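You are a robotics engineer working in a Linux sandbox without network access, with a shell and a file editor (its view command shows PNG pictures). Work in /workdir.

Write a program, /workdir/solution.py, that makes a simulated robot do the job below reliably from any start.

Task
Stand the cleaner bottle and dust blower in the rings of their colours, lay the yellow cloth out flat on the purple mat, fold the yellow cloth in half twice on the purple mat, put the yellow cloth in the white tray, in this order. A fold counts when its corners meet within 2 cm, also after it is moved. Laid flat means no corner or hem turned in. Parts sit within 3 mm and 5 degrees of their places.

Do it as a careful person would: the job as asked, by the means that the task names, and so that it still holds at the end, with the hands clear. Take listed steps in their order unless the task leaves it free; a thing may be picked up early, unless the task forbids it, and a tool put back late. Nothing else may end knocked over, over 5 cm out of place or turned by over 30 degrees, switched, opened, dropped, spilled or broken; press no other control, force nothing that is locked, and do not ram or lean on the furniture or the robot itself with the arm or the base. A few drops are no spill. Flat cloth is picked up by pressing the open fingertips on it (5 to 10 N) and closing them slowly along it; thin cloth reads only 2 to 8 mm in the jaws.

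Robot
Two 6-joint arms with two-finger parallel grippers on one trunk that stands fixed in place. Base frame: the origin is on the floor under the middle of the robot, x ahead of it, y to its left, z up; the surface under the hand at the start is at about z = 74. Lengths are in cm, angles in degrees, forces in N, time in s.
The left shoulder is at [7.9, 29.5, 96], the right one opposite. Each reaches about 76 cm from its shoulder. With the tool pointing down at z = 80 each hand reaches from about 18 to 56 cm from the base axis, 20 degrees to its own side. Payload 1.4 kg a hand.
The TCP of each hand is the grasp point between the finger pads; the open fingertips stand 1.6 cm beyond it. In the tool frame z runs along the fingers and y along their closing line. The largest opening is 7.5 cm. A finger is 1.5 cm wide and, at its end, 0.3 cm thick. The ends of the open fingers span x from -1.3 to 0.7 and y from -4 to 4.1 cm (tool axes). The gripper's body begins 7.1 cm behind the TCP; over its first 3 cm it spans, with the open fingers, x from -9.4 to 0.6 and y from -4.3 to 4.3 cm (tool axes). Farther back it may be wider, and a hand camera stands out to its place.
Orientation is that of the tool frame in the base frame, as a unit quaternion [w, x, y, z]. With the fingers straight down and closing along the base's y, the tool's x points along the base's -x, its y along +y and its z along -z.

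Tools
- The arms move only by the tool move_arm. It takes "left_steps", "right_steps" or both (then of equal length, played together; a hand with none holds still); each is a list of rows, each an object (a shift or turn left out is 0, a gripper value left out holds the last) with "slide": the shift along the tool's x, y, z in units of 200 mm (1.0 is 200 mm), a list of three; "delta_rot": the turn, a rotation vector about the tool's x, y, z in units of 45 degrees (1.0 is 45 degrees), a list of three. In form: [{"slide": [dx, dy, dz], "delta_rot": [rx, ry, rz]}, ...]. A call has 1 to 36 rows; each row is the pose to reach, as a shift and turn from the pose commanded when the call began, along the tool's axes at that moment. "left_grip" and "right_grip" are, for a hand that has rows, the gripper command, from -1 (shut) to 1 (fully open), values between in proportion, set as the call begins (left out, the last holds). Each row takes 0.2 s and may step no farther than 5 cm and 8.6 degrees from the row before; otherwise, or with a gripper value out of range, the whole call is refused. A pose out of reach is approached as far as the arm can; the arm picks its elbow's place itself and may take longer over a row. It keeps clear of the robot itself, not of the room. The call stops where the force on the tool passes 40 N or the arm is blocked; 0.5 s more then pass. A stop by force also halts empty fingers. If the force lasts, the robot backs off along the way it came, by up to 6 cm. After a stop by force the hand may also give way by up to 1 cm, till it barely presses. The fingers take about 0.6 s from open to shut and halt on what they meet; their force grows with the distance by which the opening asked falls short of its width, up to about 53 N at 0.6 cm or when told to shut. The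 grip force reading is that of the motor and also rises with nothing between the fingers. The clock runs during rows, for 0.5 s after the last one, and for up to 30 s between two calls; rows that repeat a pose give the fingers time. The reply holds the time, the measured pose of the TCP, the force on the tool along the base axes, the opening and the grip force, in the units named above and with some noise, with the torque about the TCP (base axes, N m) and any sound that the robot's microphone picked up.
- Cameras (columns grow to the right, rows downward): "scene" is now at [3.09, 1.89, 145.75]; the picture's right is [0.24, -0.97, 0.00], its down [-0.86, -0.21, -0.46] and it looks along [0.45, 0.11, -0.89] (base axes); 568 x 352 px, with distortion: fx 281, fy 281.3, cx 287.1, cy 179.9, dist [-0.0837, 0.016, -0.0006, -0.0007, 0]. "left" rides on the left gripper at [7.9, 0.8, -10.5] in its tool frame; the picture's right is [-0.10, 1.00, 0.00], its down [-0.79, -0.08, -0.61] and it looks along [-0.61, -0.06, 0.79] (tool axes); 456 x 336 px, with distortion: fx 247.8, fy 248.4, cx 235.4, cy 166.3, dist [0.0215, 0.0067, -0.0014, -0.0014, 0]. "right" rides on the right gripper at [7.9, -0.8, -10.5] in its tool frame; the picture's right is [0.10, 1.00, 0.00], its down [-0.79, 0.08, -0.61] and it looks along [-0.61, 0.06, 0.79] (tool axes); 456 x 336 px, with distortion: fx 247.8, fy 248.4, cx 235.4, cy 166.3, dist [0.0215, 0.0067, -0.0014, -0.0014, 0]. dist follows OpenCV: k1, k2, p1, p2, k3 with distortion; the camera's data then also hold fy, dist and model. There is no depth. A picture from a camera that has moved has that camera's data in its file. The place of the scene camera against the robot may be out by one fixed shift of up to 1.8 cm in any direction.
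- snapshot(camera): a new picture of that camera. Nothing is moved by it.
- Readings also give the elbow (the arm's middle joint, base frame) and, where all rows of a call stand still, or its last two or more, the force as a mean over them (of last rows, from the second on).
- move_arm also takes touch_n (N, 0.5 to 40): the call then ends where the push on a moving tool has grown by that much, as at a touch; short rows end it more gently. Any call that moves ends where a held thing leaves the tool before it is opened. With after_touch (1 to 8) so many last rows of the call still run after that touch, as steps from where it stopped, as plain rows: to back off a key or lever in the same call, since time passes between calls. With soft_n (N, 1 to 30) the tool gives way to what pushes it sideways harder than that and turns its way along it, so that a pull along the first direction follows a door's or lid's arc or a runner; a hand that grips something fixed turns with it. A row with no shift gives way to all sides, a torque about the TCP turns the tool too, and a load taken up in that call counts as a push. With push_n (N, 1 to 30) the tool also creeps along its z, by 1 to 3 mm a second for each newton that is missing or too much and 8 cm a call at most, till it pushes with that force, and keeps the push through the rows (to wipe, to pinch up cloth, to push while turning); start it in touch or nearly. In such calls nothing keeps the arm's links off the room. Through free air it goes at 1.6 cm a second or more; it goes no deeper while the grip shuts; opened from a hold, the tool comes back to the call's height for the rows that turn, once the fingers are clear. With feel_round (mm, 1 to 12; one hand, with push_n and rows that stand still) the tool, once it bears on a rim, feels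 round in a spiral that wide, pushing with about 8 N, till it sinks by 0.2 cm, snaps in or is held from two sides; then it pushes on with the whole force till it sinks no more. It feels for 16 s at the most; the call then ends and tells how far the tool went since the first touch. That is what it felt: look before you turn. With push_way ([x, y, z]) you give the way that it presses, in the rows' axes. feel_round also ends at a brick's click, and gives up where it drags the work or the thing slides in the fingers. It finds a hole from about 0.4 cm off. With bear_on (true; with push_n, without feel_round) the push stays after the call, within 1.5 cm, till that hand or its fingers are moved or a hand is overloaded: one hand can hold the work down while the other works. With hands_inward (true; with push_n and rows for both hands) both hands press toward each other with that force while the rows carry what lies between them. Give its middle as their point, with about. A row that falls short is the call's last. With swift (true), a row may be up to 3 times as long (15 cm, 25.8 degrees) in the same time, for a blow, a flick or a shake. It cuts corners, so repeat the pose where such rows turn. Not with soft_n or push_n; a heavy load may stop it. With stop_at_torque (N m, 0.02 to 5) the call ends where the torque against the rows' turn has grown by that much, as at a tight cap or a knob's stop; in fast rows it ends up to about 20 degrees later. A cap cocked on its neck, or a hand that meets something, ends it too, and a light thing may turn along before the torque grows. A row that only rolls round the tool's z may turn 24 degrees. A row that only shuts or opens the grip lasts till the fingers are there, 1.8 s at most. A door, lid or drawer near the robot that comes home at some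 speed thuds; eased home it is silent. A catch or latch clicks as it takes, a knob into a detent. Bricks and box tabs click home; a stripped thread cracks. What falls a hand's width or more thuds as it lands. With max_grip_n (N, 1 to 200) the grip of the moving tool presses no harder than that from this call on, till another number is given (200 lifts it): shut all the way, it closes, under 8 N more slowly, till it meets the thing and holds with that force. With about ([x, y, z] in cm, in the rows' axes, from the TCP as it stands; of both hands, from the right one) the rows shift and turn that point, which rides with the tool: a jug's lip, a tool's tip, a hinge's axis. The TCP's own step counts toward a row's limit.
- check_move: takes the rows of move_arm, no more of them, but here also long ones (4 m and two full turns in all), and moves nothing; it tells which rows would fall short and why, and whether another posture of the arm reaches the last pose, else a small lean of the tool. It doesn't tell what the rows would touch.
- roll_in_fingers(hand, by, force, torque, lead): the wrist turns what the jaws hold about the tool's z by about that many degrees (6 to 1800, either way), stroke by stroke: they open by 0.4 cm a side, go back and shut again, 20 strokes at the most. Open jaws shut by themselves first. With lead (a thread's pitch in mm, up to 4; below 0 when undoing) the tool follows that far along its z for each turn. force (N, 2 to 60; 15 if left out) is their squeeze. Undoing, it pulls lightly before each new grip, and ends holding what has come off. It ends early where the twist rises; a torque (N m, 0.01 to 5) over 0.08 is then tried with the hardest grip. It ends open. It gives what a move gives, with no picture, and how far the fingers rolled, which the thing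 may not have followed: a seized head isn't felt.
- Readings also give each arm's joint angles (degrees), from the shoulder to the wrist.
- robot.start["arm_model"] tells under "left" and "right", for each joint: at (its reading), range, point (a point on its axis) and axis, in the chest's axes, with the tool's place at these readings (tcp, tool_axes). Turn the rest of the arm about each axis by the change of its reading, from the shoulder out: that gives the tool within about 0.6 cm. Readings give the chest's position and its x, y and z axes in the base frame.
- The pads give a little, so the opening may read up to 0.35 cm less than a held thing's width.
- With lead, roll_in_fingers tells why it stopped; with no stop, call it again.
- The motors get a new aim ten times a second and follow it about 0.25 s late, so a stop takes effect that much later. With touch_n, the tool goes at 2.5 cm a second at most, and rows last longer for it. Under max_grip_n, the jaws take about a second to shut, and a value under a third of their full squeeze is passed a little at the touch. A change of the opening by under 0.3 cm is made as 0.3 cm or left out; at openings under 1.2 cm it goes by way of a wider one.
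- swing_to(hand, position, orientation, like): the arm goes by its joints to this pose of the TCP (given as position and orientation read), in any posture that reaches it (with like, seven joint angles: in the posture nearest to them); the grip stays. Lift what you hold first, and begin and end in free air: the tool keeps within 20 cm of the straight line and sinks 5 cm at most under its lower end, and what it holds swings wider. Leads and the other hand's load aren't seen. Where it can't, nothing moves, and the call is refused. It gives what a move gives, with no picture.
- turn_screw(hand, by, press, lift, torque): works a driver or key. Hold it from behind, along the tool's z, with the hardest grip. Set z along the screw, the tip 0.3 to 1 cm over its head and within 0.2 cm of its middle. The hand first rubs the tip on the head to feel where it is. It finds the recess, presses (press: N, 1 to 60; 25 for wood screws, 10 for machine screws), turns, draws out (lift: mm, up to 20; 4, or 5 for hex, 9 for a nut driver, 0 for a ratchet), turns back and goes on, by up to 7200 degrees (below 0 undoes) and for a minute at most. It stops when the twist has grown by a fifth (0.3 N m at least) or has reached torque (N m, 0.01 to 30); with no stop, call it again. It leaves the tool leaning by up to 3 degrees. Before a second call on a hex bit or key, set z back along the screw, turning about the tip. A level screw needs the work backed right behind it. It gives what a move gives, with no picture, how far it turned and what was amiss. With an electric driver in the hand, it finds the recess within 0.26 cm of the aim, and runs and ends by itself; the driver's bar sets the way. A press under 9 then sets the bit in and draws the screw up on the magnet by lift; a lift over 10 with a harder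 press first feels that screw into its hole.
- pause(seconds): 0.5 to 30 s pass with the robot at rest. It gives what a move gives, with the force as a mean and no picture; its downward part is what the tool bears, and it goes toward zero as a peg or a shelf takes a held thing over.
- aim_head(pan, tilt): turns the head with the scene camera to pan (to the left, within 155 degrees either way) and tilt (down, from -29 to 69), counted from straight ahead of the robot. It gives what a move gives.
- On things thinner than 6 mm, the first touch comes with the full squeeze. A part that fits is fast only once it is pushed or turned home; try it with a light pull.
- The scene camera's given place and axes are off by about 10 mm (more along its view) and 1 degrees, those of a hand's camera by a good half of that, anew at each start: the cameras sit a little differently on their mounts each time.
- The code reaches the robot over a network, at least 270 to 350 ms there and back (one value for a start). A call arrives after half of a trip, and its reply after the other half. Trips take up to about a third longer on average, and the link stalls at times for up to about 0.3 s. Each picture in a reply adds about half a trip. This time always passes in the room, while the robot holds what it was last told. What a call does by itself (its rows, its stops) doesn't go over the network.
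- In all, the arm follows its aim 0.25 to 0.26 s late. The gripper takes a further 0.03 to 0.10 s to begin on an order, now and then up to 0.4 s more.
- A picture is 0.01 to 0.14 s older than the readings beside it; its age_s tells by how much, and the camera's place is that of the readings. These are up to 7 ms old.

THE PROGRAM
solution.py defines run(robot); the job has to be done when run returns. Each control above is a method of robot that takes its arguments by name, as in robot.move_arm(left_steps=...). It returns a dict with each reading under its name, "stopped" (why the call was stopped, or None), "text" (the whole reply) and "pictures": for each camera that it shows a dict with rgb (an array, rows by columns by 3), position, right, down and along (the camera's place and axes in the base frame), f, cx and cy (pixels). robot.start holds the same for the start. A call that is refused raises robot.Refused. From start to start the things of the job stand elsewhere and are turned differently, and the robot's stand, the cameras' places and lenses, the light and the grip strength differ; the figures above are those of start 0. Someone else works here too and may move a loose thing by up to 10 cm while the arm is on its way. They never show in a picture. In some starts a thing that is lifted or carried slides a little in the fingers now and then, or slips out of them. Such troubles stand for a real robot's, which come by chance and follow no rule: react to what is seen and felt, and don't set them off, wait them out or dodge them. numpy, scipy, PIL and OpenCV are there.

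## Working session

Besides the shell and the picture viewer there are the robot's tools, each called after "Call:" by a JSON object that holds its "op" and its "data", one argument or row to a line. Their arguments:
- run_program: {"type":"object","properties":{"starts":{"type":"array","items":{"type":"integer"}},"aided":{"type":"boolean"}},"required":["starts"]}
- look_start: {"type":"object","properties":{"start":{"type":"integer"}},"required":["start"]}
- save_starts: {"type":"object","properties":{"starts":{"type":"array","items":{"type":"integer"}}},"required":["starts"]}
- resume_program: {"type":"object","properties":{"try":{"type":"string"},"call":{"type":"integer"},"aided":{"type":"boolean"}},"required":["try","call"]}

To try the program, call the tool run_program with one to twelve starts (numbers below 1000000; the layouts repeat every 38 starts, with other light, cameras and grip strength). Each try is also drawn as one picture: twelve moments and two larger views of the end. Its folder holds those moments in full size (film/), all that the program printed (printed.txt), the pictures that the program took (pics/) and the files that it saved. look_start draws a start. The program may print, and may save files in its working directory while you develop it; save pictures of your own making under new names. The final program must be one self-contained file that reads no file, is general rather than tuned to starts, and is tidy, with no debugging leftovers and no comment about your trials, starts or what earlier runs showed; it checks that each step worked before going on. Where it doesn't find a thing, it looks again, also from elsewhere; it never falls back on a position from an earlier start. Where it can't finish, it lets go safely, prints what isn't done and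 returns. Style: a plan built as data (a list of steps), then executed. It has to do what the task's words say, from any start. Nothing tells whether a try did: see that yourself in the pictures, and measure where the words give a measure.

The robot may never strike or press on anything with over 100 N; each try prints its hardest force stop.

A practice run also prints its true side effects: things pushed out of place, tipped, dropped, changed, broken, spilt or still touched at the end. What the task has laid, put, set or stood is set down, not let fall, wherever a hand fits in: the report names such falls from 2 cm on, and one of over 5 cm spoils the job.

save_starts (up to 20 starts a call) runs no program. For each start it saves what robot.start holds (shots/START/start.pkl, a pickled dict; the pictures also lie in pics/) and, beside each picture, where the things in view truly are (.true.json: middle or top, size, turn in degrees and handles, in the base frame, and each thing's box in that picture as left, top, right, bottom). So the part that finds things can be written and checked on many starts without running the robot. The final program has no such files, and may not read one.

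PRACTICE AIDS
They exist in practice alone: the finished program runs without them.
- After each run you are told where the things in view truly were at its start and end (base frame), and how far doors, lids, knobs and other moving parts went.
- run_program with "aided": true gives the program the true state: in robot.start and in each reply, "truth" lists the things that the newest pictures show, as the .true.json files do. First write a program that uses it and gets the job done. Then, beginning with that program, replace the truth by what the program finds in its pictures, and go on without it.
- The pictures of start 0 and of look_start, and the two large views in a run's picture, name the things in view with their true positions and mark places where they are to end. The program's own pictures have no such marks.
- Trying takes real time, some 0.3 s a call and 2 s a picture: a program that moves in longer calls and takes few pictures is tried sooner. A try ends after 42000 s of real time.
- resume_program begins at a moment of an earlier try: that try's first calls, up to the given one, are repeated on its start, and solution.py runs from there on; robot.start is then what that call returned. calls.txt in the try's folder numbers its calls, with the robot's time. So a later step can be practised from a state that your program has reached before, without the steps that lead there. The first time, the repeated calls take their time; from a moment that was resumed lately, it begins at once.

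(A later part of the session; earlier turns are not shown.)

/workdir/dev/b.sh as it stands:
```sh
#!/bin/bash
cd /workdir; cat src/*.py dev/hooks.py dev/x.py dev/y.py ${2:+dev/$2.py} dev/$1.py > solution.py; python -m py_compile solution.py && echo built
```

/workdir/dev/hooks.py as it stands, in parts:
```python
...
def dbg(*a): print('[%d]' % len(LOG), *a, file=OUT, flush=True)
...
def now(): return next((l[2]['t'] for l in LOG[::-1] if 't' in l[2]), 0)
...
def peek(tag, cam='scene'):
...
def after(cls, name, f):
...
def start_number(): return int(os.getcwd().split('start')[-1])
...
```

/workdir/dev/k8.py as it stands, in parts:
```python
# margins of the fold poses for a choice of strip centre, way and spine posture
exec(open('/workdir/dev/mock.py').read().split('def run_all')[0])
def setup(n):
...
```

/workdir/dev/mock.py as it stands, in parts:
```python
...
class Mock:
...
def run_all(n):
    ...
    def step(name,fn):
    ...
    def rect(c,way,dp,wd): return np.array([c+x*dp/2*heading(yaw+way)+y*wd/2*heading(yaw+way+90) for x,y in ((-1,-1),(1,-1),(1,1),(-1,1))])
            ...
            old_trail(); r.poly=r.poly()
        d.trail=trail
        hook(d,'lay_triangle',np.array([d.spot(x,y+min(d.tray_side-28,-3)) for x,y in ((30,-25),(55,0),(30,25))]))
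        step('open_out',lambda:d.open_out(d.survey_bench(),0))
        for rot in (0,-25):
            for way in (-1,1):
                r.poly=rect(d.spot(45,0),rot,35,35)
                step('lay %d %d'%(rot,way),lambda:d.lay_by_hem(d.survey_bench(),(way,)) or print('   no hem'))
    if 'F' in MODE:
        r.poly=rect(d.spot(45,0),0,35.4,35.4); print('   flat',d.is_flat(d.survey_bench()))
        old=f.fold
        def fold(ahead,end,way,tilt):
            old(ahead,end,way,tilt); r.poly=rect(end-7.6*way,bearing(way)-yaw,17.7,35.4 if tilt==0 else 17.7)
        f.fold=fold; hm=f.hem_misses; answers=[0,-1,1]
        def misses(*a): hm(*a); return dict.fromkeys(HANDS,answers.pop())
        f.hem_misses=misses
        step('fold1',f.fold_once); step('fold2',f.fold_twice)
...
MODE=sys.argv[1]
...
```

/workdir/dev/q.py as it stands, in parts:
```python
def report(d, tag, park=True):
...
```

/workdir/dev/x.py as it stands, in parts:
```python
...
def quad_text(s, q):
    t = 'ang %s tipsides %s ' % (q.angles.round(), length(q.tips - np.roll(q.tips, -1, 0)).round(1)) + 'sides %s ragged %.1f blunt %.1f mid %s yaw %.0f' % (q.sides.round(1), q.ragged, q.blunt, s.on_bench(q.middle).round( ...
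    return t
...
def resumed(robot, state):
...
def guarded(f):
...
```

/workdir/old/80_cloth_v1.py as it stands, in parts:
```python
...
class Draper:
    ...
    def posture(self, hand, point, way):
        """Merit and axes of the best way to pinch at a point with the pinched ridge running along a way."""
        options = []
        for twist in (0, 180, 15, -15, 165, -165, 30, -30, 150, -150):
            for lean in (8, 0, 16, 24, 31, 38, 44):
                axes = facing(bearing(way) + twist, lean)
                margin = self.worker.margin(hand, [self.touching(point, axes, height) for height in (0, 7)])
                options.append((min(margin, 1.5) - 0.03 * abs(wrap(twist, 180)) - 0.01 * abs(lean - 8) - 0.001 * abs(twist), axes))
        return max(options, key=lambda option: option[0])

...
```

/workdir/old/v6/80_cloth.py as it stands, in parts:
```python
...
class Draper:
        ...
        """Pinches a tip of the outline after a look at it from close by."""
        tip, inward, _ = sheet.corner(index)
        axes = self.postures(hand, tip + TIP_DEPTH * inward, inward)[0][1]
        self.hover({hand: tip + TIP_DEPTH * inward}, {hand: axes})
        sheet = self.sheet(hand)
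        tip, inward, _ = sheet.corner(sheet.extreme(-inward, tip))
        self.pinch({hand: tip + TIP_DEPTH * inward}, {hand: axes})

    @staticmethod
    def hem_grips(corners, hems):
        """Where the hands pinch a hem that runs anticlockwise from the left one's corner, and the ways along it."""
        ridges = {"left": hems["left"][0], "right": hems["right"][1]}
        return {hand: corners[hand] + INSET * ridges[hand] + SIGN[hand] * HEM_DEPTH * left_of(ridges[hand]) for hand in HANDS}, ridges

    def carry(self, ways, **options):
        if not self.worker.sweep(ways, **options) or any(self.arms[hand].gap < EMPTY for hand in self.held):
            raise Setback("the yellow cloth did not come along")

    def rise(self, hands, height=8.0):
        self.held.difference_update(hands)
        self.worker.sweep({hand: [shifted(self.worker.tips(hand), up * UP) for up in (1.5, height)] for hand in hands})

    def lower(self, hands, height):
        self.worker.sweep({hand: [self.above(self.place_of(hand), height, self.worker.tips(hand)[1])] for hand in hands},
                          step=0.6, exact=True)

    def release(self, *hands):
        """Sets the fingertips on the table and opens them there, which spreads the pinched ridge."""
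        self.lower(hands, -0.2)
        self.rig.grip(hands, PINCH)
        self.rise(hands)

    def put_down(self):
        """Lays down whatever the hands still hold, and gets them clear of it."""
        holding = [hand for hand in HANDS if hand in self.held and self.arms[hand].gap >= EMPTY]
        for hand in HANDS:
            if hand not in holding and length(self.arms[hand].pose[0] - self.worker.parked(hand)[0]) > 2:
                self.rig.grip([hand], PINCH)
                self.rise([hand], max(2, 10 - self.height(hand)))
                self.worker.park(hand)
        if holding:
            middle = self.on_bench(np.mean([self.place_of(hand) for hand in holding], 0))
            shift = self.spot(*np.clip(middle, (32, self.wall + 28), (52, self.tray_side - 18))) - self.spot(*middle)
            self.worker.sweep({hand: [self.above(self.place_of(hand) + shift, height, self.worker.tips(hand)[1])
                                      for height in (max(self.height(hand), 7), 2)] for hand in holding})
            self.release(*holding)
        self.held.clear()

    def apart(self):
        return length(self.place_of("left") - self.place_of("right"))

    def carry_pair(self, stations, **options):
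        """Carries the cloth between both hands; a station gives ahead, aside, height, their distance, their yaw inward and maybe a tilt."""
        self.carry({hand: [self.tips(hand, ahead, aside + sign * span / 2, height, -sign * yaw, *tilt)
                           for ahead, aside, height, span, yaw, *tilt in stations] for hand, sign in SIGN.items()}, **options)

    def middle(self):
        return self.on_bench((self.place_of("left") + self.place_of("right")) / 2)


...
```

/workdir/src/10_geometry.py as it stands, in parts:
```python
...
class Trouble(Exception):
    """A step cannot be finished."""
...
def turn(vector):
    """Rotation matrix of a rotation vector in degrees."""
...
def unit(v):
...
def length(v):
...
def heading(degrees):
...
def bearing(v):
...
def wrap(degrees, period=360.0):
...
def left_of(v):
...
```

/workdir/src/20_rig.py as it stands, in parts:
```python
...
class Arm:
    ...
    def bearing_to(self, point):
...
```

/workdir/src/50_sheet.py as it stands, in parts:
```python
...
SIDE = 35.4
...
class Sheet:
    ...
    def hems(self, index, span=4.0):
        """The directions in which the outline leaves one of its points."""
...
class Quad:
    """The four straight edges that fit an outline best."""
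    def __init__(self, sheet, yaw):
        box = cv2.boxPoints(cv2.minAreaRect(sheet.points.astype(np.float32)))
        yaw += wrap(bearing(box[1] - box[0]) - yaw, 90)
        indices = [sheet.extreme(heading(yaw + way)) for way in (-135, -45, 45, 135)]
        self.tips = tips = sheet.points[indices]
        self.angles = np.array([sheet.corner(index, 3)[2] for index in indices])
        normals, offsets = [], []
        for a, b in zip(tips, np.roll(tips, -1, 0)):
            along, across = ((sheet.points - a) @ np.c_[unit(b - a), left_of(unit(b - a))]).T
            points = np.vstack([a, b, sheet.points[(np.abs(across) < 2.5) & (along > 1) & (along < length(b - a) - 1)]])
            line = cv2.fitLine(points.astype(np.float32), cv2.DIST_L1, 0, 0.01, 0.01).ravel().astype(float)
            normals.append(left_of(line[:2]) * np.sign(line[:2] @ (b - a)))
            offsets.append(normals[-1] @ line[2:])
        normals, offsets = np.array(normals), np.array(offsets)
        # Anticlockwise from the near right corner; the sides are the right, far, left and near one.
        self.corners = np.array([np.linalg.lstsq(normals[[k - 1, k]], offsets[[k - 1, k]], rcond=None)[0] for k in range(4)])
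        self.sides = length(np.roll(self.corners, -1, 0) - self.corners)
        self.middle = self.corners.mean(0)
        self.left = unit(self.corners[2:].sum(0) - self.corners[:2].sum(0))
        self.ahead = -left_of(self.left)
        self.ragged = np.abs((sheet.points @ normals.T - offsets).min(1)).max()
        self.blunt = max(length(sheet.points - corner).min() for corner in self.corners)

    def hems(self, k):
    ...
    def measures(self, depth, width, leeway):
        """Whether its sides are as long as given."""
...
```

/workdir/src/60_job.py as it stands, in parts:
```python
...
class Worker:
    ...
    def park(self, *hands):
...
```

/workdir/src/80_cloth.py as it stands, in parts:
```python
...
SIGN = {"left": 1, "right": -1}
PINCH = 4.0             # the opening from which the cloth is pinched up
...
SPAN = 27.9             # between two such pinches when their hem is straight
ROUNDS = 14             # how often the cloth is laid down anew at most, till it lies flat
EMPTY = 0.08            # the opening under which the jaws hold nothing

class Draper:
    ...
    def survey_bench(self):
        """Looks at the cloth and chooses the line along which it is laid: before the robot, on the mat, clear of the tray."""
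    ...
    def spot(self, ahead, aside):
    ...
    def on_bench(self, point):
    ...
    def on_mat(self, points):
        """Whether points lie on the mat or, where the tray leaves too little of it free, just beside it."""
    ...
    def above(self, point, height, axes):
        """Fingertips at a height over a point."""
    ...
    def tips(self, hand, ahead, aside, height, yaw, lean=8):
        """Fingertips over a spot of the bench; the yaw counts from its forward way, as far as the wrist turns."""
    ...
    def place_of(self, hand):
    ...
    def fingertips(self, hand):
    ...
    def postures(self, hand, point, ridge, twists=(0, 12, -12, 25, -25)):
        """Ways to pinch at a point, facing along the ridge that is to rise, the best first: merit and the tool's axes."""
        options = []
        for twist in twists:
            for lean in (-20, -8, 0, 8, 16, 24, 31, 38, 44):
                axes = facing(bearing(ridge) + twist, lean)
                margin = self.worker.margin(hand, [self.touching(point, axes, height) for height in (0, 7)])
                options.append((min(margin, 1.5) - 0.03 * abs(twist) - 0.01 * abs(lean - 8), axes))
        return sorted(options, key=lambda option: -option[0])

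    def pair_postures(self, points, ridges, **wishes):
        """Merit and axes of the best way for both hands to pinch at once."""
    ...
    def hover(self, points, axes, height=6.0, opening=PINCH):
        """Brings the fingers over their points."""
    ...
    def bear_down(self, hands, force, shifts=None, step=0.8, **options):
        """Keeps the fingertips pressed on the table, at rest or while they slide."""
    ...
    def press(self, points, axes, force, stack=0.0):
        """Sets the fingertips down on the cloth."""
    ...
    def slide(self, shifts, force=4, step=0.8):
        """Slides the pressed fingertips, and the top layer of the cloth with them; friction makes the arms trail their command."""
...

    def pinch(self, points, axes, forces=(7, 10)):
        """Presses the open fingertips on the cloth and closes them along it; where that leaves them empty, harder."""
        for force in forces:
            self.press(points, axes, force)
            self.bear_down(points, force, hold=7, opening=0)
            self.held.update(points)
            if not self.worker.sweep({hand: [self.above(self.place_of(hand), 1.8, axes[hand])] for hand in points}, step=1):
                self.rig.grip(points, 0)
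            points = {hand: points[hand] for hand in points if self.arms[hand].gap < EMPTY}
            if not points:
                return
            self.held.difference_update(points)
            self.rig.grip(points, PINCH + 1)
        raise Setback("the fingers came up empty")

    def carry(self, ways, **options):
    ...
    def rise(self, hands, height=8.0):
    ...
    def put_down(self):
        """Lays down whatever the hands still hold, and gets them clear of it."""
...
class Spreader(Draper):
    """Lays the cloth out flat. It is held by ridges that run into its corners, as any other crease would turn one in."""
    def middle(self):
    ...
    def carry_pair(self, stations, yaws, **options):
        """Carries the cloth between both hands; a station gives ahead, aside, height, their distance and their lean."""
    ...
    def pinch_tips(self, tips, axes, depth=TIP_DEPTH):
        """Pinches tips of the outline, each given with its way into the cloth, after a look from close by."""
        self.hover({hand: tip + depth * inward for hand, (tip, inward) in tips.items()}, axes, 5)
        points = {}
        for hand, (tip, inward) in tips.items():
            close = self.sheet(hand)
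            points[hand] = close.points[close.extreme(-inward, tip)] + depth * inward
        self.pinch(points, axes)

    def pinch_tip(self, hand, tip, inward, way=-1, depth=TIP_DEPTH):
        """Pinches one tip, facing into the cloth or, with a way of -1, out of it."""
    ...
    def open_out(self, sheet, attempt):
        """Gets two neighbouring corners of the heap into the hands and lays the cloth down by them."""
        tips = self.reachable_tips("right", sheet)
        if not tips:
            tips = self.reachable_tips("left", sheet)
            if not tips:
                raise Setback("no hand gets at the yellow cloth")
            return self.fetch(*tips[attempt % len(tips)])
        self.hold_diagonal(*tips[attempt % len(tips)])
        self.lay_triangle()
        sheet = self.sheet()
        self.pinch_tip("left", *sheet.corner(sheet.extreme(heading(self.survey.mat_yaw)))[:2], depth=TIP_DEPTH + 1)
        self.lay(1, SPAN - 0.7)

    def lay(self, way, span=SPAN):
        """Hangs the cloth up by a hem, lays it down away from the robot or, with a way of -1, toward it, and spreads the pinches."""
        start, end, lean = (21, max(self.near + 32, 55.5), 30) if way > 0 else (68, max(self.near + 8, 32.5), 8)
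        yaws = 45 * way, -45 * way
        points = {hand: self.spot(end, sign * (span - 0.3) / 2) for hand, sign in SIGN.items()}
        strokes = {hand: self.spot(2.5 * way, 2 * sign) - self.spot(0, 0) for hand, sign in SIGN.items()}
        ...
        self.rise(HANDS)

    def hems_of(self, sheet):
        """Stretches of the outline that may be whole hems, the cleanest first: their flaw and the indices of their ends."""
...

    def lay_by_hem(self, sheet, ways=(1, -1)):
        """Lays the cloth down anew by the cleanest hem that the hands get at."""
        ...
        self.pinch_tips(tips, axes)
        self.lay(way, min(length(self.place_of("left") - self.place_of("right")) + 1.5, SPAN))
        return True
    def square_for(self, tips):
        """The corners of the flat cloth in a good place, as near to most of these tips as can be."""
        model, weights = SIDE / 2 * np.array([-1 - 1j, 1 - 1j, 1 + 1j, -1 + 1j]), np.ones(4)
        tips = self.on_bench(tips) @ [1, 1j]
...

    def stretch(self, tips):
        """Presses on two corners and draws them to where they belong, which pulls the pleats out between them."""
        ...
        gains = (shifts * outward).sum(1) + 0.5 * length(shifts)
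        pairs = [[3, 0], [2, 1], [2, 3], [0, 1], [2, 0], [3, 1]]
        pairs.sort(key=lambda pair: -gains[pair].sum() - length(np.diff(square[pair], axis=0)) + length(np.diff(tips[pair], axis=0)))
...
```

```bash
cd /workdir; cat runs/106*/dbg.txt | cut -c1-220; python dev/tv.py x1.2 c4 mark w24 106_start17; tail -3 runs/105_start17/calls.txt | cut -c1-100
```

```text
[2]   <survey_bench> t=442 open 0.88 top 2.6 (61.4 -13.5 0.1) (57.0 19.3 0.1) (23.9 15.9 1.1) (26.5 -17.5 0.1) sides [33.1 33.3 33.5 35.2]
[3]   <begin> t=442 open 0.88 top 2.6 (61.4 -13.5 0.1) (57.0 19.3 0.1) (23.9 15.9 1.1) (26.5 -17.5 0.1) sides [33.1 33.3 33.5 35.2]
[3] >> begin share 0.89 ang [ 95.  98. 101. 101.] tipsides [34.9 32.7 31.9 33.7] sides [35.9 31.7 31.6 34.6] ragged 1.3 blunt 0.5 mid [42.8  1.4] yaw 5
[9]    slide left [55. 17.] by [3.1 2.6] right [27. 15.] by [-1.   1.5]
[14]    margin right -0.2 at [26.4  16.22 80.3 ]
[17]   <pull0> t=470 open 0.94 top 2.3 (61.4 -13.5 0.1) (59.6 20.1 0.1) (25.0 18.6 0.6) (26.4 -16.8 0.1) sides [33.7 34.7 35.4 35.2]
[17] >> pull0 share 0.95 ang [ 96.  99.  97. 107.] tipsides [35.  33.5 34.  34.9] sides [35.6 33.9 33.  35.9] ragged 1.9 blunt 0.8 mid [42.5  2.4] yaw 6
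[17]    flat? False share 0.95 ang [ 96.  99.  97. 107.] tipsides [35.  33.5 34.  34.9] sides [35.6 33.9 33.  35.9] ragged 1.9 blunt 0.8 mid [42.5  2.4] yaw 6
[23]    slide left [57. 18.] by [1.  1.2] right [ 59. -11.] by [ 0.8 -1.4]
[31]   <pull1> t=497 open 0.95 top 2.4 (62.3 -13.7 0.1) (60.4 19.9 0.1) (25.4 18.5 0.7) (27.0 -16.6 0.1) sides [33.7 35.  35.2 35.4]
[31] >> pull1 share 0.96 ang [ 96. 104. 105. 107.] tipsides [34.9 33.9 34.2 34.8] sides [35.8 35.5 32.1 35.3] ragged 2.7 blunt 0.7 mid [43.   2.6] yaw 7
[31]    flat? False share 0.96 ang [ 96. 104. 105. 107.] tipsides [34.9 33.9 34.2 34.8] sides [35.8 35.5 32.1 35.3] ragged 2.7 blunt 0.7 mid [43.   2.6] yaw 7
[37]    slide left [58. 18.] by [1.  1.2] right [ 60. -11.] by [ 0.8 -1. ]
[45]   <pull2> t=524 open 0.95 top 2.2 (63.1 -13.7 0.1) (61.1 19.6 0.1) (26.0 18.4 0.7) (27.9 -16.6 0.1) sides [33.4 35.1 35.1 35.3]
[45] >> pull2 share 0.96 ang [ 98. 104. 108. 109.] tipsides [34.8 33.6 34.2 34.8] sides [35.4 35.6 32.5 35.3] ragged 2.4 blunt 0.7 mid [43.7  2.6] yaw 6
[45]    flat? False share 0.96 ang [ 98. 104. 108. 109.] tipsides [34.8 33.6 34.2 34.8] sides [35.4 35.6 32.5 35.3] ragged 2.4 blunt 0.7 mid [43.7  2.6] yaw 6
[51]    slide left [58. 18.] by [1.1 1.4] right [ 61. -11.] by [ 0.8 -1.1]
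[60]   <pull3> t=552 open 0.94 top 2.4 (63.9 -13.6 0.1) (61.9 19.5 0.1) (26.9 18.5 0.7) (28.7 -16.5 0.1) sides [33.2 35.  35.1 35.3]
[60] >> pull3 share 0.96 ang [ 95. 103. 109. 108.] tipsides [35.  33.4 34.1 34.6] sides [35.  35.6 32.6 35.3] ragged 2.3 blunt 0.7 mid [44.5  2.7] yaw 6
[60]    flat? False share 0.96 ang [ 95. 103. 109. 108.] tipsides [35.  33.4 34.1 34.6] sides [35.  35.6 32.6 35.3] ragged 2.3 blunt 0.7 mid [44.5  2.7] yaw 6
[66]    slide left [59. 18.] by [1.1 1.6] right [ 62. -11.] by [ 0.7 -1.1]
[74]   <pull4> t=579 open 0.94 top 2.3 (65.1 -13.5 0.1) (62.8 19.5 0.1) (27.8 18.5 0.7) (29.9 -16.5 0.1) sides [33.  35.  35.1 35.4]
[74] >> pull4 share 0.96 ang [ 95. 103. 109. 108.] tipsides [34.8 33.3 34.1 34.8] sides [34.6 35.6 32.8 35.2] ragged 2.0 blunt 0.7 mid [45.5  2.8] yaw 6
[74]    flat? False share 0.96 ang [ 95. 103. 109. 108.] tipsides [34.8 33.3 34.1 34.8] sides [34.6 35.6 32.8 35.2] ragged 2.0 blunt 0.7 mid [45.5  2.8] yaw 6
[74] == END t=579
201 436.2 s move_arm
202 440.4 s move_arm
203 440.8 s snapshot
```

View /workdir/view/a.png

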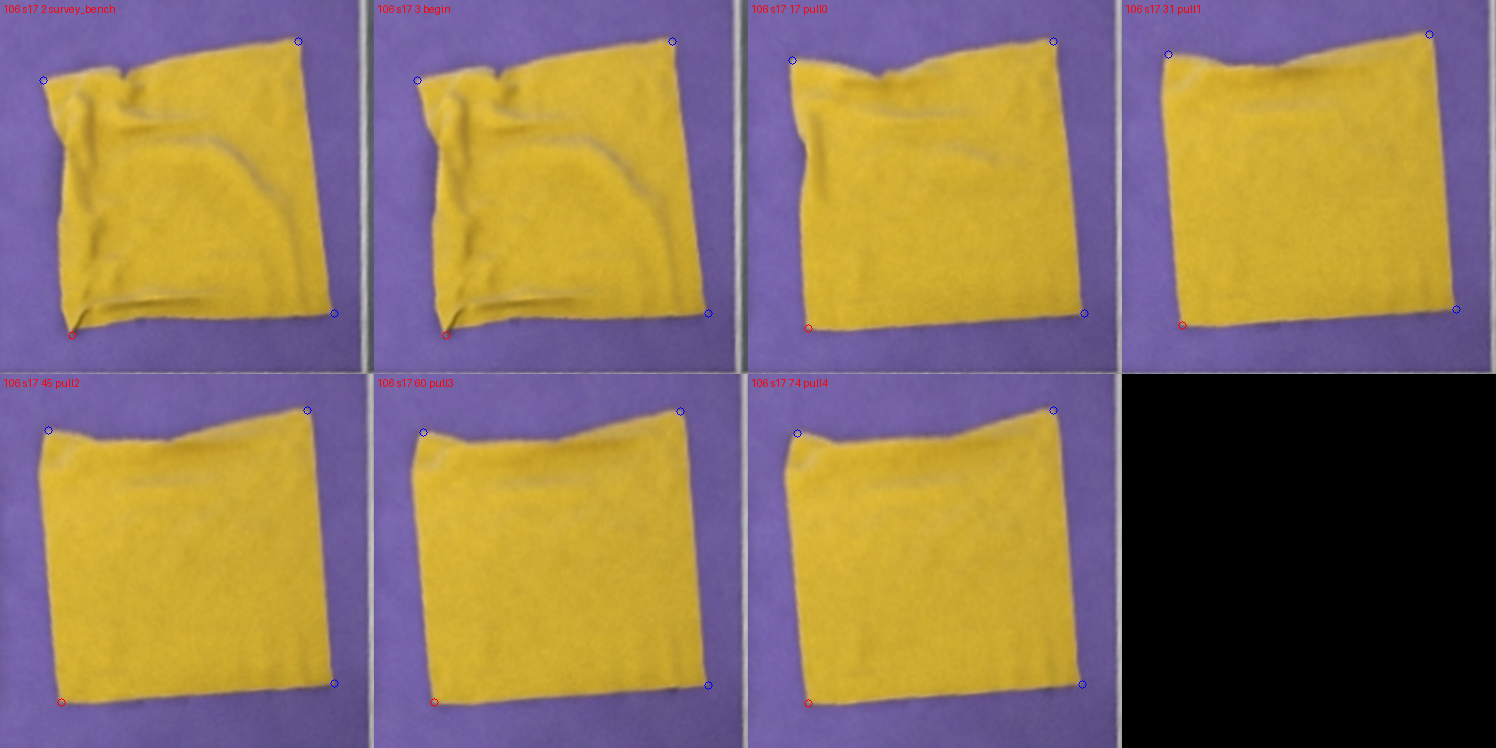

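```bash
cd /workdir && python - <<'E'
s=open('src/80_cloth.py').read()
a=s.index("    def lay(self"); b=s.index("    def hems_of")
s=s[:a]+'''    @staticmethod
    def hem_ends(square, pair):
        """For the hands that hold a hem of a square: their places, the way out across the hem and their ways out along it."""
        corners = square[pair]
        across, along = unit(corners.mean(0) - square.mean(0)), unit(corners[0] - corners[1])
        return ({hand: corners.mean(0) - 2.5 * across + sign * (SPAN - 0.3) / 2 * along for hand, sign in SIGN.items()}, across,
                {hand: sign * along for hand, sign in SIGN.items()})

    def set_down(self, square, pair, axes):
        """Sets the held hem down a little short of its place, spreads the pinches on the table and strokes them out."""
        points, across, along = self.hem_ends(square, pair)
        self.carry({hand: [self.above(points[hand] - 1.5 * across, 3, axes[hand])] for hand in HANDS}, step=1.6)
        self.carry({hand: [self.above(points[hand] - 2.5 * across, 0.6, axes[hand])] for hand in HANDS}, step=0.7, exact=True)
        self.bear_down(HANDS, 5, hold=3)
        self.bear_down(HANDS, 5, hold=5, opening=PINCH + 0.6)
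        self.slide({hand: 2.5 * across + 2 * along[hand] for hand in HANDS})
        self.rise(HANDS)

    def lay(self, way, span=SPAN):
        """Hangs the cloth up by a hem and lays it down away from the robot or, with a way of -1, toward it."""
        start, lean, pair = (21, 30, FAR) if way > 0 else (68, 8, NEAR)
        square = np.array([self.spot(*corner) for corner in SQUARE + [max(self.near + 19.5, 44.5 - way), 0]])
        yaws, end = (45 * way, -45 * way), self.on_bench(square[pair[0]])[0]
        axes = {hand: self.postures(hand, square[k] - 2.5 * unit(square[k] - square.mean(0)), heading(self.survey.mat_yaw + yaw))[0][1]
                for hand, k, yaw in zip(HANDS, pair, yaws)}
        self.carry_pair([(*(self.middle() + [start + 8 * way, 0]) / 2, 20, span - 0.3, 8), (start + 7 * way, 0, 38, span, lean),
                         (start, 0, 37, span, lean)], yaws, hold=4)
        self.carry_pair([(start + 6 * way, 0, 30.5, span, lean), (end - 9 * way, 0, 7, span, lean)], yaws)
        self.set_down(square, pair, axes)

    def lift_hem(self, quad, pair):
        """Lifts a hem a little by its corners and draws it taut, so that what is tucked under drops out."""
        square = self.square_for(quad.tips)
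        inward = unit(square.mean(0) - square)
        merit, axes = self.pair_postures(dict(zip(HANDS, (square + 2.5 * inward)[pair])), dict(zip(HANDS, inward[pair])),
                                         twists=(0, 15, -15, 180, 165, -165))
        if merit < 0:
            return False
        self.pinch_tips({hand: (quad.tips[k], inward[k]) for hand, k in zip(HANDS, pair)}, axes)
        points, across, along = self.hem_ends(square, pair)
        self.carry({hand: [self.above(points[hand] - 1.5 * across + 0.4 * along[hand], 9, axes[hand])] for hand in HANDS}, step=1.6, hold=2)
        self.set_down(square, pair, axes)
        return True

'''+s[b:]
s=s.replace("EMPTY = 0.08 ","""SQUARE = SIDE / 2 * np.array([(-1, -1), (1, -1), (1, 1), (-1, 1)])
NEAR, FAR, LEFT, RIGHT = [3, 0], [2, 1], [2, 3], [0, 1]     # the corners that the left and the right hand take for a hem
EMPTY = 0.08 """)
s=s.replace("SIDE / 2 * np.array([-1 - 1j, 1 - 1j, 1 + 1j, -1 + 1j]), np.ones(4)","SQUARE @ [1, 1j], np.ones(4)")
s=s.replace("pairs = [[3, 0], [2, 1], [2, 3], [0, 1], [2, 0], [3, 1]]","pairs = [NEAR, FAR, LEFT, RIGHT, [2, 0], [3, 1]]")
s=s.replace("0.03 * abs(twist)","0.03 * abs(wrap(twist, 180))")
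open('src/80_cloth.py','w').write(s)
E
cat > dev/e69.py <<'E'
def go(robot):
    w = resumed(robot, '089_start%d/stood' % start_number()); d = Spreader(w); sheet = d.survey_bench(); q = Quad(sheet, 0)
    def hang(s, r, ways, **k):
        if k.get('hold'): peek('hang'); peek('hang', 'left')
    after(Draper, 'carry', hang)
    for pair in (FAR, LEFT):
        dbg('lifted', d.lift_hem(q, pair)); sheet, q = report(d, 'lifted')
run = guarded(go)
E
dev/b.sh e69 q
```

```text
built
```

Call:
{"op": "resume_program", "data": {
  "try": "106_start17",
  "call": 234,
  "aided": true
}}

```text
start 17: the program ran to its end; ended at 616 s after 59 calls; force stops 0; side effects: none; picture: runs/107_start17/film.png
truly, at the start (base frame, cm): blue screen cleaner bottle middle [48.7, -5.1, 81.2], turned -162.0 degrees; red dust blower middle [48.8, 9.2, 80.4], turned 52.0 degrees; yellow cloth middle [52.7, -32.6, 75.7], its own corners [[50.0, -27.2, 74.1], [43.7, -36.0, 74.3], [59.5, -34.9, 74.1], [55.4, -25.3, 74.1]], 26% lying open; purple mat top [54.6, 3.6, 74.0], turned -90.0 degrees; white tray top [36.8, 41.9, 74.4], turned -90.0 degrees; white tray middle [40.6, 41.9, 75.8], turned -90.0 degrees; red-taped hard disk middle [37.6, 69.8, 79.6], turned -90.0 degrees; disk holder middle [37.6, 69.8, 75.6], turned -90.0 degrees; hard disk middle [37.6, 83.2, 80.4], turned -90.0 degrees
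truly, at the end (base frame, cm): blue screen cleaner bottle middle [53.0, 47.0, 81.6], turned -99.0 degrees; red dust blower middle [53.1, 36.8, 80.8], turned 82.0 degrees; yellow cloth middle [45.8, 4.7, 74.3], its own corners [[65.5, -8.8, 74.1], [62.1, 20.0, 74.1], [27.4, 19.3, 74.8], [30.6, -14.8, 74.1]], 89% lying open; purple mat top [54.6, 3.6, 74.0], turned -90.0 degrees; white tray top [36.8, 41.9, 74.4], turned -90.0 degrees; white tray middle [40.6, 41.9, 75.8], turned -90.0 degrees; red-taped hard disk middle [37.6, 69.8, 79.6], turned -90.0 degrees; disk holder middle [37.6, 69.8, 75.6], turned -90.0 degrees
```

```bash
cd /workdir; cat runs/107*/dbg.txt | cut -c1-220; python dev/tv.py x1.2 c4 mark w24 107_start17
```

```text
[2]   <survey_bench> t=499 open 0.95 top 2.4 (62.3 -13.7 0.1) (60.4 19.9 0.1) (25.4 18.5 0.7) (27.0 -16.6 0.1) sides [33.7 35.  35.2 35.4]
[12]    pinched left [58.4 18. ] yaw -131 lean 8 gap 0.23 right [ 59.3 -11.1] yaw -41 lean 38 gap 0.18
[14]   <hang> t=527 open 0.87 top 10.3 (60.9 -13.0 9.6) (57.7 18.9 10.3) (27.3 18.9 0.6) (29.3 -16.4 0.1) sides [32.1 31.9 35.4 33.2]
[19]    slide left [56. 17.] by [2.4 2.2] right [ 59. -10.] by [ 2.6 -1.8]
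[24] lifted True
[26]   <lifted> t=548 open 0.93 top 1.5 (63.1 -14.3 0.1) (59.2 20.6 0.1) (27.2 18.9 0.7) (29.3 -16.4 0.1) sides [35.2 32.1 35.4 33.9]
[26] >> lifted share 0.94 ang [ 97. 100.  99. 108.] tipsides [33.7 34.8 31.4 35. ] sides [34.5 35.4 32.8 35.3] ragged 0.6 blunt 0.9 mid [44.6  2.8] yaw 6
[35]    margin right -0.1 at [29.48 17.46 75.82]
[36]    STOPPED stopped in row 2 (left hand): the held thing left the tool; the commanded pose is now the measured one
[44]    pinched left [57.  18.7] yaw 49 lean 24 gap 0.23 right [29.5 16.9] yaw -56 lean 20 gap 0.16
[44]    margin right -2.4 at [29.82 15.12 83.02]
[46]   <hang> t=590 open 0.80 top 12.1 (64.5 -9.7 0.1) (59.2 19.1 12.0) (28.4 17.5 10.2) (29.6 -15.0 0.1) sides [31.6 30.9 34.1 35.3]
[47]    margin left -3.0 at [57.76 16.93 77.02]
[47]    margin right -0.5 at [30.11 15.15 79.9 ]
[48]    margin left -0.5 at [57.83 15.93 74.62]
[51]    slide left [59. 16.] by [1.8 2.6] right [30. 15.] by [-2.2  2.4]
[56]    margin right -5.5 at [28.14 16.96 82.34]
[57] lifted True
[59]   <lifted> t=615 open 0.89 top 2.7 (64.6 -9.4 0.1) (61.4 19.5 0.1) (26.7 19.1 0.8) (29.6 -15.0 0.1) sides [29.  34.7 34.3 35.4]
[59] >> lifted share 0.90 ang [ 98. 102. 101. 104.] tipsides [35.2 28.9 34.  33.9] sides [35.6 31.5 33.4 34.2] ragged 1.8 blunt 1.0 mid [44.9  3.8] yaw 9
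[59] == END t=615
```

View /workdir/view/a.png

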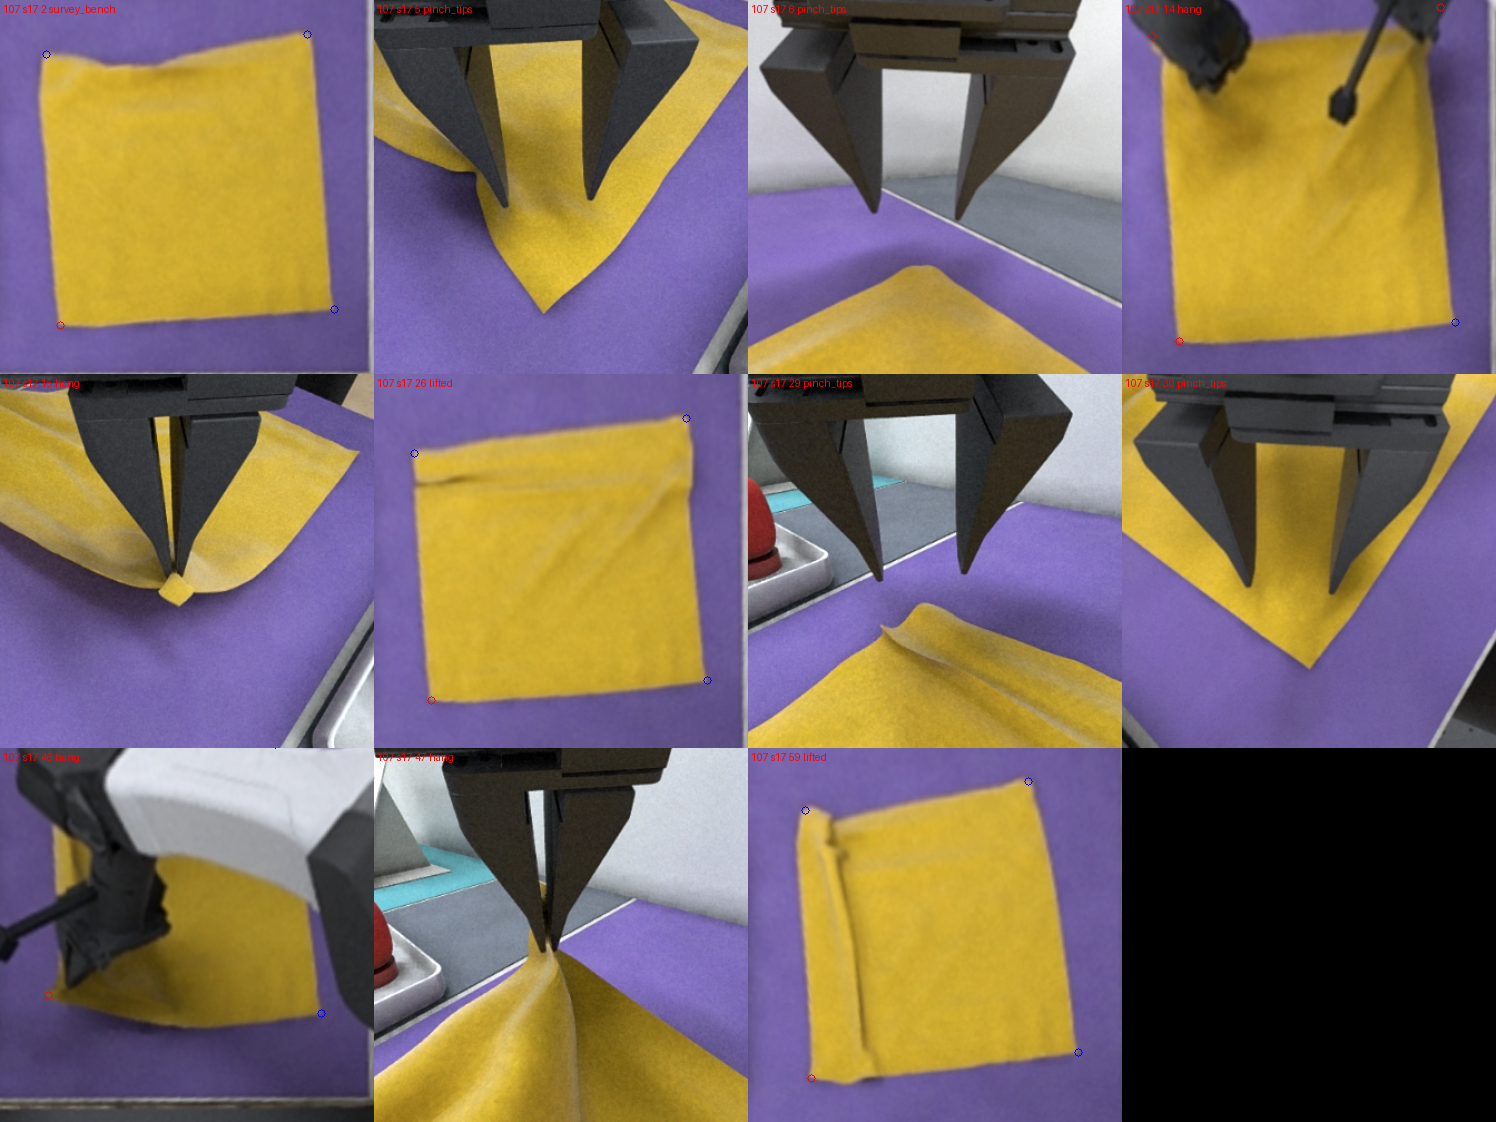

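```bash
cd /workdir && python - <<'E'
s=open('src/80_cloth.py').read()
s=s.replace('''        self.carry({hand: [self.above(points[hand] - 1.5 * across, 3, axes[hand])] for hand in HANDS}, step=1.6)
''','''        self.carry({hand: [self.above(points[hand] - 3 * across, 3, axes[hand])] for hand in HANDS}, step=1.6)
''')
s=s.replace("points[hand] - 1.5 * across + 0.4 * along[hand], 9, axes[hand])","points[hand] - 6 * across + 0.5 * along[hand], 8, axes[hand])")
s=s.replace('''    def pinch(self, points, axes, forces=(7, 10)):
        """Presses the open fingertips on the cloth and closes them along it; where that leaves them empty, harder."""
        for force in forces:
            self.press(points, axes, force)
            self.bear_down(points, force, hold=7, opening=0)
''','''    def pinch(self, points, axes, forces=(7, 10), give=0.0):
        """Presses the open fingertips on the cloth and closes them along it; where that leaves them empty, harder.

        Two hands give way toward each other meanwhile, by as much as their pinches gather of the cloth between them."""
        for force in forces:
            self.press(points, axes, force)
            middle = np.mean(list(points.values()), 0)
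            self.bear_down(points, force, {hand: give * unit(middle - point) for hand, point in points.items()}, hold=7, opening=0)
''')
s=s.replace("        self.pinch(points, axes)\n\n    def pinch_tip(","        self.pinch(points, axes, give=1.8)\n\n    def pinch_tip(")
s=s.replace("    def lay(self, way, span=SPAN):","    def lay(self, way, span):")
s=s.replace('''self.lay(way, min(length(self.place_of("left") - self.place_of("right")) + 1.5, SPAN))''','''self.lay(way, min(length(self.place_of("left") - self.place_of("right")) + 2, SPAN + 0.6))''')
s=s.replace("self.lay(1, SPAN - 0.7)","self.lay(1, SPAN - 0.3)")
a=s.index("    def stretch(self")
s=s[:a]+'''    def stretch(self, quad, pair):
        """Presses on two corners and draws them to where they belong, which pulls the pleats out between them."""
        square = self.square_for(quad.tips)
        outward = unit(square - square.mean(0))
        points, shifts = quad.tips - 2.8 * outward, square + 0.5 * outward - quad.tips
        ends = dict(zip(HANDS, (points + shifts)[pair]))
        ways = {hand: heading(self.arms[hand].bearing_to(end)) for hand, end in ends.items()}
        merit, axes = self.pair_postures(ends, ways, twists=(0, 25, -25, 50, -50))
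        if merit < 0:
            return False
        self.hover(dict(zip(HANDS, points[pair])), axes, 5, 0)
        self.press(dict(zip(HANDS, points[pair])), axes, 4, 0.3)
        self.slide(dict(zip(HANDS, shifts[pair])))
        self.rise(HANDS, 6)
        return True

    def smooth(self, quad, k):
        """Pins the cloth with one fingertip and strokes a corner out with the other by opening the hand."""
        hand, corner, out = HANDS[k < 2], quad.corners[k], -unit(quad.hems(k).sum(0))
        merit, axes = self.postures(hand, corner - 3 * out, left_of(out), (0, 15, -15, 30, -30, 180, 165, -165, 150, -150))[0]
        if merit < 0:
            return False
        way = unit(axes[:2, 1]) * np.sign(axes[:2, 1] @ out)
        axes = turn(at(left_of(way), 0) * -2) @ axes
        start = corner - 6.8 * way - 0.7 * np.clip(-8 * axes[2, 0], -1, 1) * axes[:2, 0]
        self.hover({hand: start}, {hand: axes}, 4, 0)
        self.press({hand: start}, {hand: axes}, 5)
        for opening in (2.5, 5, JAWS):
            self.bear_down([hand], 5, {hand: start + opening / 2 * way - self.fingertips(hand)[:2]}, 0.7, hold=1, opening=opening)
        self.rise([hand], 5)
        return True

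    def remedies(self, quad):
        """What may be done about the flaws of a cloth that lies open, the most promising first."""
        square = self.square_for(quad.tips)
        needs = square - quad.tips
        if length(needs).max() > 12 or quad.blunt.max() > 4:
            return []
        gains = (needs * unit(square - square.mean(0))).sum(1) + 0.5 * length(needs)
        pulls = [(gains[pair].sum() + length(np.subtract(*square[pair])) - length(np.subtract(*quad.tips[pair])), pair)
                 for pair in (NEAR, FAR, LEFT, RIGHT, [2, 0], [3, 1]) if quad.angles[pair].max() < 120]
        found = [(gain - 2, self.stretch, pair) for gain, pair in pulls if gain > 2]
        found += [(2 * blunt, self.smooth, k) for k, blunt in enumerate(quad.blunt) if blunt > BLUNT]
        found += [(dent, self.lift_hem, pair) for dent, pair in zip(quad.dents, (RIGHT, FAR, LEFT, NEAR)) if dent > DENT]
        found += [(0.1, self.lift_hem, pair) for pair in (NEAR, FAR) if quad.blunt[pair].max() > BLUNT]
        return [remedy[1:] for remedy in sorted(found, key=lambda remedy: -remedy[0])]

    def mend(self, sheet, tried):
        """Tries the best remedy that has not been tried yet."""
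        quad = Quad(sheet, self.survey.mat_yaw)
        for act, place in self.remedies(quad):
            if tried.count((act, place)) < 1 + (act == self.stretch):
                tried.append((act, place))
                if act(quad, place):
                    return True
        return False

    def is_flat(self, sheet):
        """Whether the cloth lies flat on the mat, where it can be folded."""
        quad = Quad(sheet, self.survey.mat_yaw)
        ahead, aside = self.on_bench(quad.middle)
        return (quad.measures(SIDE, SIDE, 1.1) and quad.ragged < 1.0 and quad.blunt.max() < BLUNT and self.on_mat(quad.corners) and
                40 < ahead < 51 and abs(aside) < 4.5 and abs(wrap(bearing(quad.ahead) - self.survey.mat_yaw)) < 12)

    def spread(self):
        heaps, tried = 0, []
        for _ in range(ROUNDS):
            try:
                sheet = self.survey_bench()
                if self.is_flat(sheet):
                    return
                if sheet.share > 0.78 and len(tried) < 8 and self.mend(sheet, tried):
                    continue
                tried = []
                if not (sheet.share > 0.6 and self.lay_by_hem(sheet)):
                    heaps += 1
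                    self.open_out(sheet, heaps - 1)
            except Setback:
                self.put_down()
        raise Trouble("the yellow cloth does not lie flat")
'''
s=s.replace("EMPTY = 0.08 ","""BLUNT = 1.3             # how far the outline may stay from a corner of a flat cloth
DENT = 1.1              # how far a hem may fall short of the line between its corners
EMPTY = 0.08 """)
open('src/80_cloth.py','w').write(s)
s=open('src/50_sheet.py').read()
s=s.replace('''        normals, offsets = [], []
        for a, b in zip(tips, np.roll(tips, -1, 0)):
            along, across = ((sheet.points - a) @ np.c_[unit(b - a), left_of(unit(b - a))]).T
''','''        normals, offsets, self.dents = [], [], []
        for a, b in zip(tips, np.roll(tips, -1, 0)):
            along, across = ((sheet.points - a) @ np.c_[unit(b - a), left_of(unit(b - a))]).T
            self.dents.append(across[(across < 7) & (along > 4) & (along < length(b - a) - 4)].max(initial=0))
''')
s=s.replace("self.blunt = max(length(sheet.points - corner).min() for corner in self.corners)","self.blunt = length(sheet.points - self.corners[:, None]).min(1)")
open('src/50_sheet.py','w').write(s)
x=open('dev/x.py').read()
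x=x.replace("blunt %.1f mid %s yaw %.0f' % (q.sides.round(1), q.ragged, q.blunt,","blunt %s dents %s mid %s yaw %.0f' % (q.sides.round(1), q.ragged, q.blunt.round(1), np.round(q.dents, 1),")
x+='''for _n in ('stretch', 'smooth', 'lift_hem'):
    after(Spreader, _n, lambda s, r, q, place, n=_n: dbg('-- %s' % n, place, 'done' if r else 'NOT REACHED', 't=%.0f' % now()))
'''
open('dev/x.py','w').write(x)
m=open('dev/mock.py').read()
m=m.replace("    if 'F' in MODE","""    if 'M' in MODE:
        r.poly=rect(d.spot(45,0),0,35,35)
        for name,places in (('stretch',(NEAR,FAR,LEFT,RIGHT,[2,0],[3,1])),('lift_hem',(NEAR,FAR,LEFT,RIGHT)),('smooth',range(4))):
            for place in places: step('%s %s'%(name,place),lambda:getattr(d,name)(Quad(d.survey_bench(),0),place) or print('   not reached'))
    if 'F' in MODE""")
open('dev/mock.py','w').write(m)
E
python dev/mock.py SM 17 27 2>&1 | tail -80
cat > dev/e70.py <<'E'
SETBACKS = 0; ROUNDS = 14; PLAN = PLAN[:3]
def corner_views(s, *a):
    q = Quad(s.survey_bench(), s.survey.mat_yaw)
    if min(q.sides) < 28: return
    for k in range(4):
        h = HANDS[k < 2]; out = unit(q.corners[k] - q.middle); p = q.corners[k] - 1.5 * out
        s.hover({h: p}, {h: s.postures(h, p, left_of(out), (0, 20, -20, 40, -40, 180, 160, -160, 140, -140))[0][1]}, 4, JAWS); peek('corner%d' % k, h)
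        if k == 1: s.worker.park()
_spread = Spreader.spread
def spread(s):
    try: _spread(s)
    finally: corner_views(s)
Spreader.spread = spread
run = guarded(whole)
E
dev/b.sh e70
```

```text
start 17 mat [54.6  3.6] tray [-14.   38.3]
   open_out ok 110s
   lay 0 -1 ok 48s
     bear_down<pinch<pinch_tips<lay_by_hem<<lambda><step {'room': '-1.1@2/10'}
     pinch<pinch_tips<lay_by_hem<<lambda><step {'room': '-1.1@1/2'}
     carry_pair<lay<lay_by_hem<<lambda><step {'room': '-0.6@0/32'}
     set_down<lay<lay_by_hem<<lambda><step {'room': '-0.1@3/4'}
     set_down<lay<lay_by_hem<<lambda><step {'room': '-0.1@0/4'}
     bear_down<set_down<lay<lay_by_hem<<lambda><step {'room': '-0.1@0/4'}
     bear_down<set_down<lay<lay_by_hem<<lambda><step {'room': '-0.1@0/6'}
   lay 0 1 ok 48s
   lay -25 -1 ok 49s
   lay -25 1 ok 49s
   stretch [3, 0] ok 22s
   stretch [2, 1] ok 23s
   stretch [2, 3] ok 23s
     hover<stretch<<lambda><step {'left free': '-1.9@4/21'}
   stretch [0, 1] ok 23s
     park<overview<survey_bench<<lambda><step {'left free': '-1.7@14/20'}
   stretch [2, 0] ok 22s
   stretch [3, 1] ok 24s
   lift_hem [3, 0] ok 38s
     bear_down<pinch<pinch_tips<lift_hem<<lambda><step {'room': '-0.1@2/10'}
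     pinch<pinch_tips<lift_hem<<lambda><step {'room': '-0.1@0/2'}
   lift_hem [2, 1] ok 39s
   not reached
   lift_hem [2, 3] ok 5s
   not reached
   lift_hem [0, 1] ok 0s
   smooth 0 ok 16s
   smooth 1 ok 18s
   smooth 2 ok 20s
   smooth 3 ok 23s
start 27 mat [54.6 -6.4] tray [-14.   38.3]
     carry_pair<lay<open_out<<lambda><step {'right slack': '-1.3@29/34'}
     carry_pair<lay<open_out<<lambda><step {'right slack': '-0.1@0/25'}
   open_out ok 112s
   lay 0 -1 ok 48s
     carry_pair<lay<lay_by_hem<<lambda><step {'right slack': '-1.6@29/34'}
     carry_pair<lay<lay_by_hem<<lambda><step {'right slack': '-0.4@0/25'}
   lay 0 1 ok 49s
     bear_down<pinch<pinch_tips<lay_by_hem<<lambda><step {'room': '-2.5@2/10'}
     pinch<pinch_tips<lay_by_hem<<lambda><step {'room': '-2.5@0/2'}
     carry_pair<lay<lay_by_hem<<lambda><step {'room': '-1.6@0/32'}
   lay -25 -1 ok 48s
   no hem
   lay -25 1 ok 4s
   stretch [3, 0] ok 18s
   stretch [2, 1] ok 23s
     park<overview<survey_bench<<lambda><step {'left free': '-0.6@3/16'}
   stretch [2, 3] ok 23s
     park<overview<survey_bench<<lambda><step {'left free': '-0.6@3/16'}
     hover<stretch<<lambda><step {'left free': '-2.0@4/21'}
   stretch [0, 1] ok 23s
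     park<overview<survey_bench<<lambda><step {'left free': '-1.8@14/20'}
   stretch [2, 0] ok 23s
     park<overview<survey_bench<<lambda><step {'left free': '-0.6@3/16'}
   stretch [3, 1] ok 23s
   lift_hem [3, 0] ok 38s
   lift_hem [2, 1] ok 38s
   not reached
   lift_hem [2, 3] ok 4s
     hover<pinch_tips<lift_hem<<lambda><step {'room': '-0.3@23/25', 'left free': '-3.0@6/25'}
     press<pinch<pinch_tips<lift_hem<<lambda><step {'room': '-0.2@0/2'}
     bear_down<pinch<pinch_tips<lift_hem<<lambda><step {'room': '-0.7@2/10'}
     pinch<pinch_tips<lift_hem<<lambda><step {'room': '-0.9@1/2'}
     lift_hem<<lambda><step {'room': '-0.8@0/8'}
     set_down<lift_hem<<lambda><step {'room': '-0.2@0/4'}
     set_down<lift_hem<<lambda><step {'room': '-0.2@0/4'}
     bear_down<set_down<lift_hem<<lambda><step {'room': '-0.0@0/4'}
     rise<set_down<lift_hem<<lambda><step {'room': '-0.5@3/4'}
   lift_hem [0, 1] ok 35s
     park<overview<survey_bench<<lambda><step {'left free': '-2.8@18/26', 'right slack': '-3.7@4/26'}
   smooth 0 ok 21s
   smooth 1 ok 18s
   smooth 2 ok 20s
     park<overview<survey_bench<<lambda><step {'left free': '-0.4@3/16'}
   smooth 3 ok 23s
built
```

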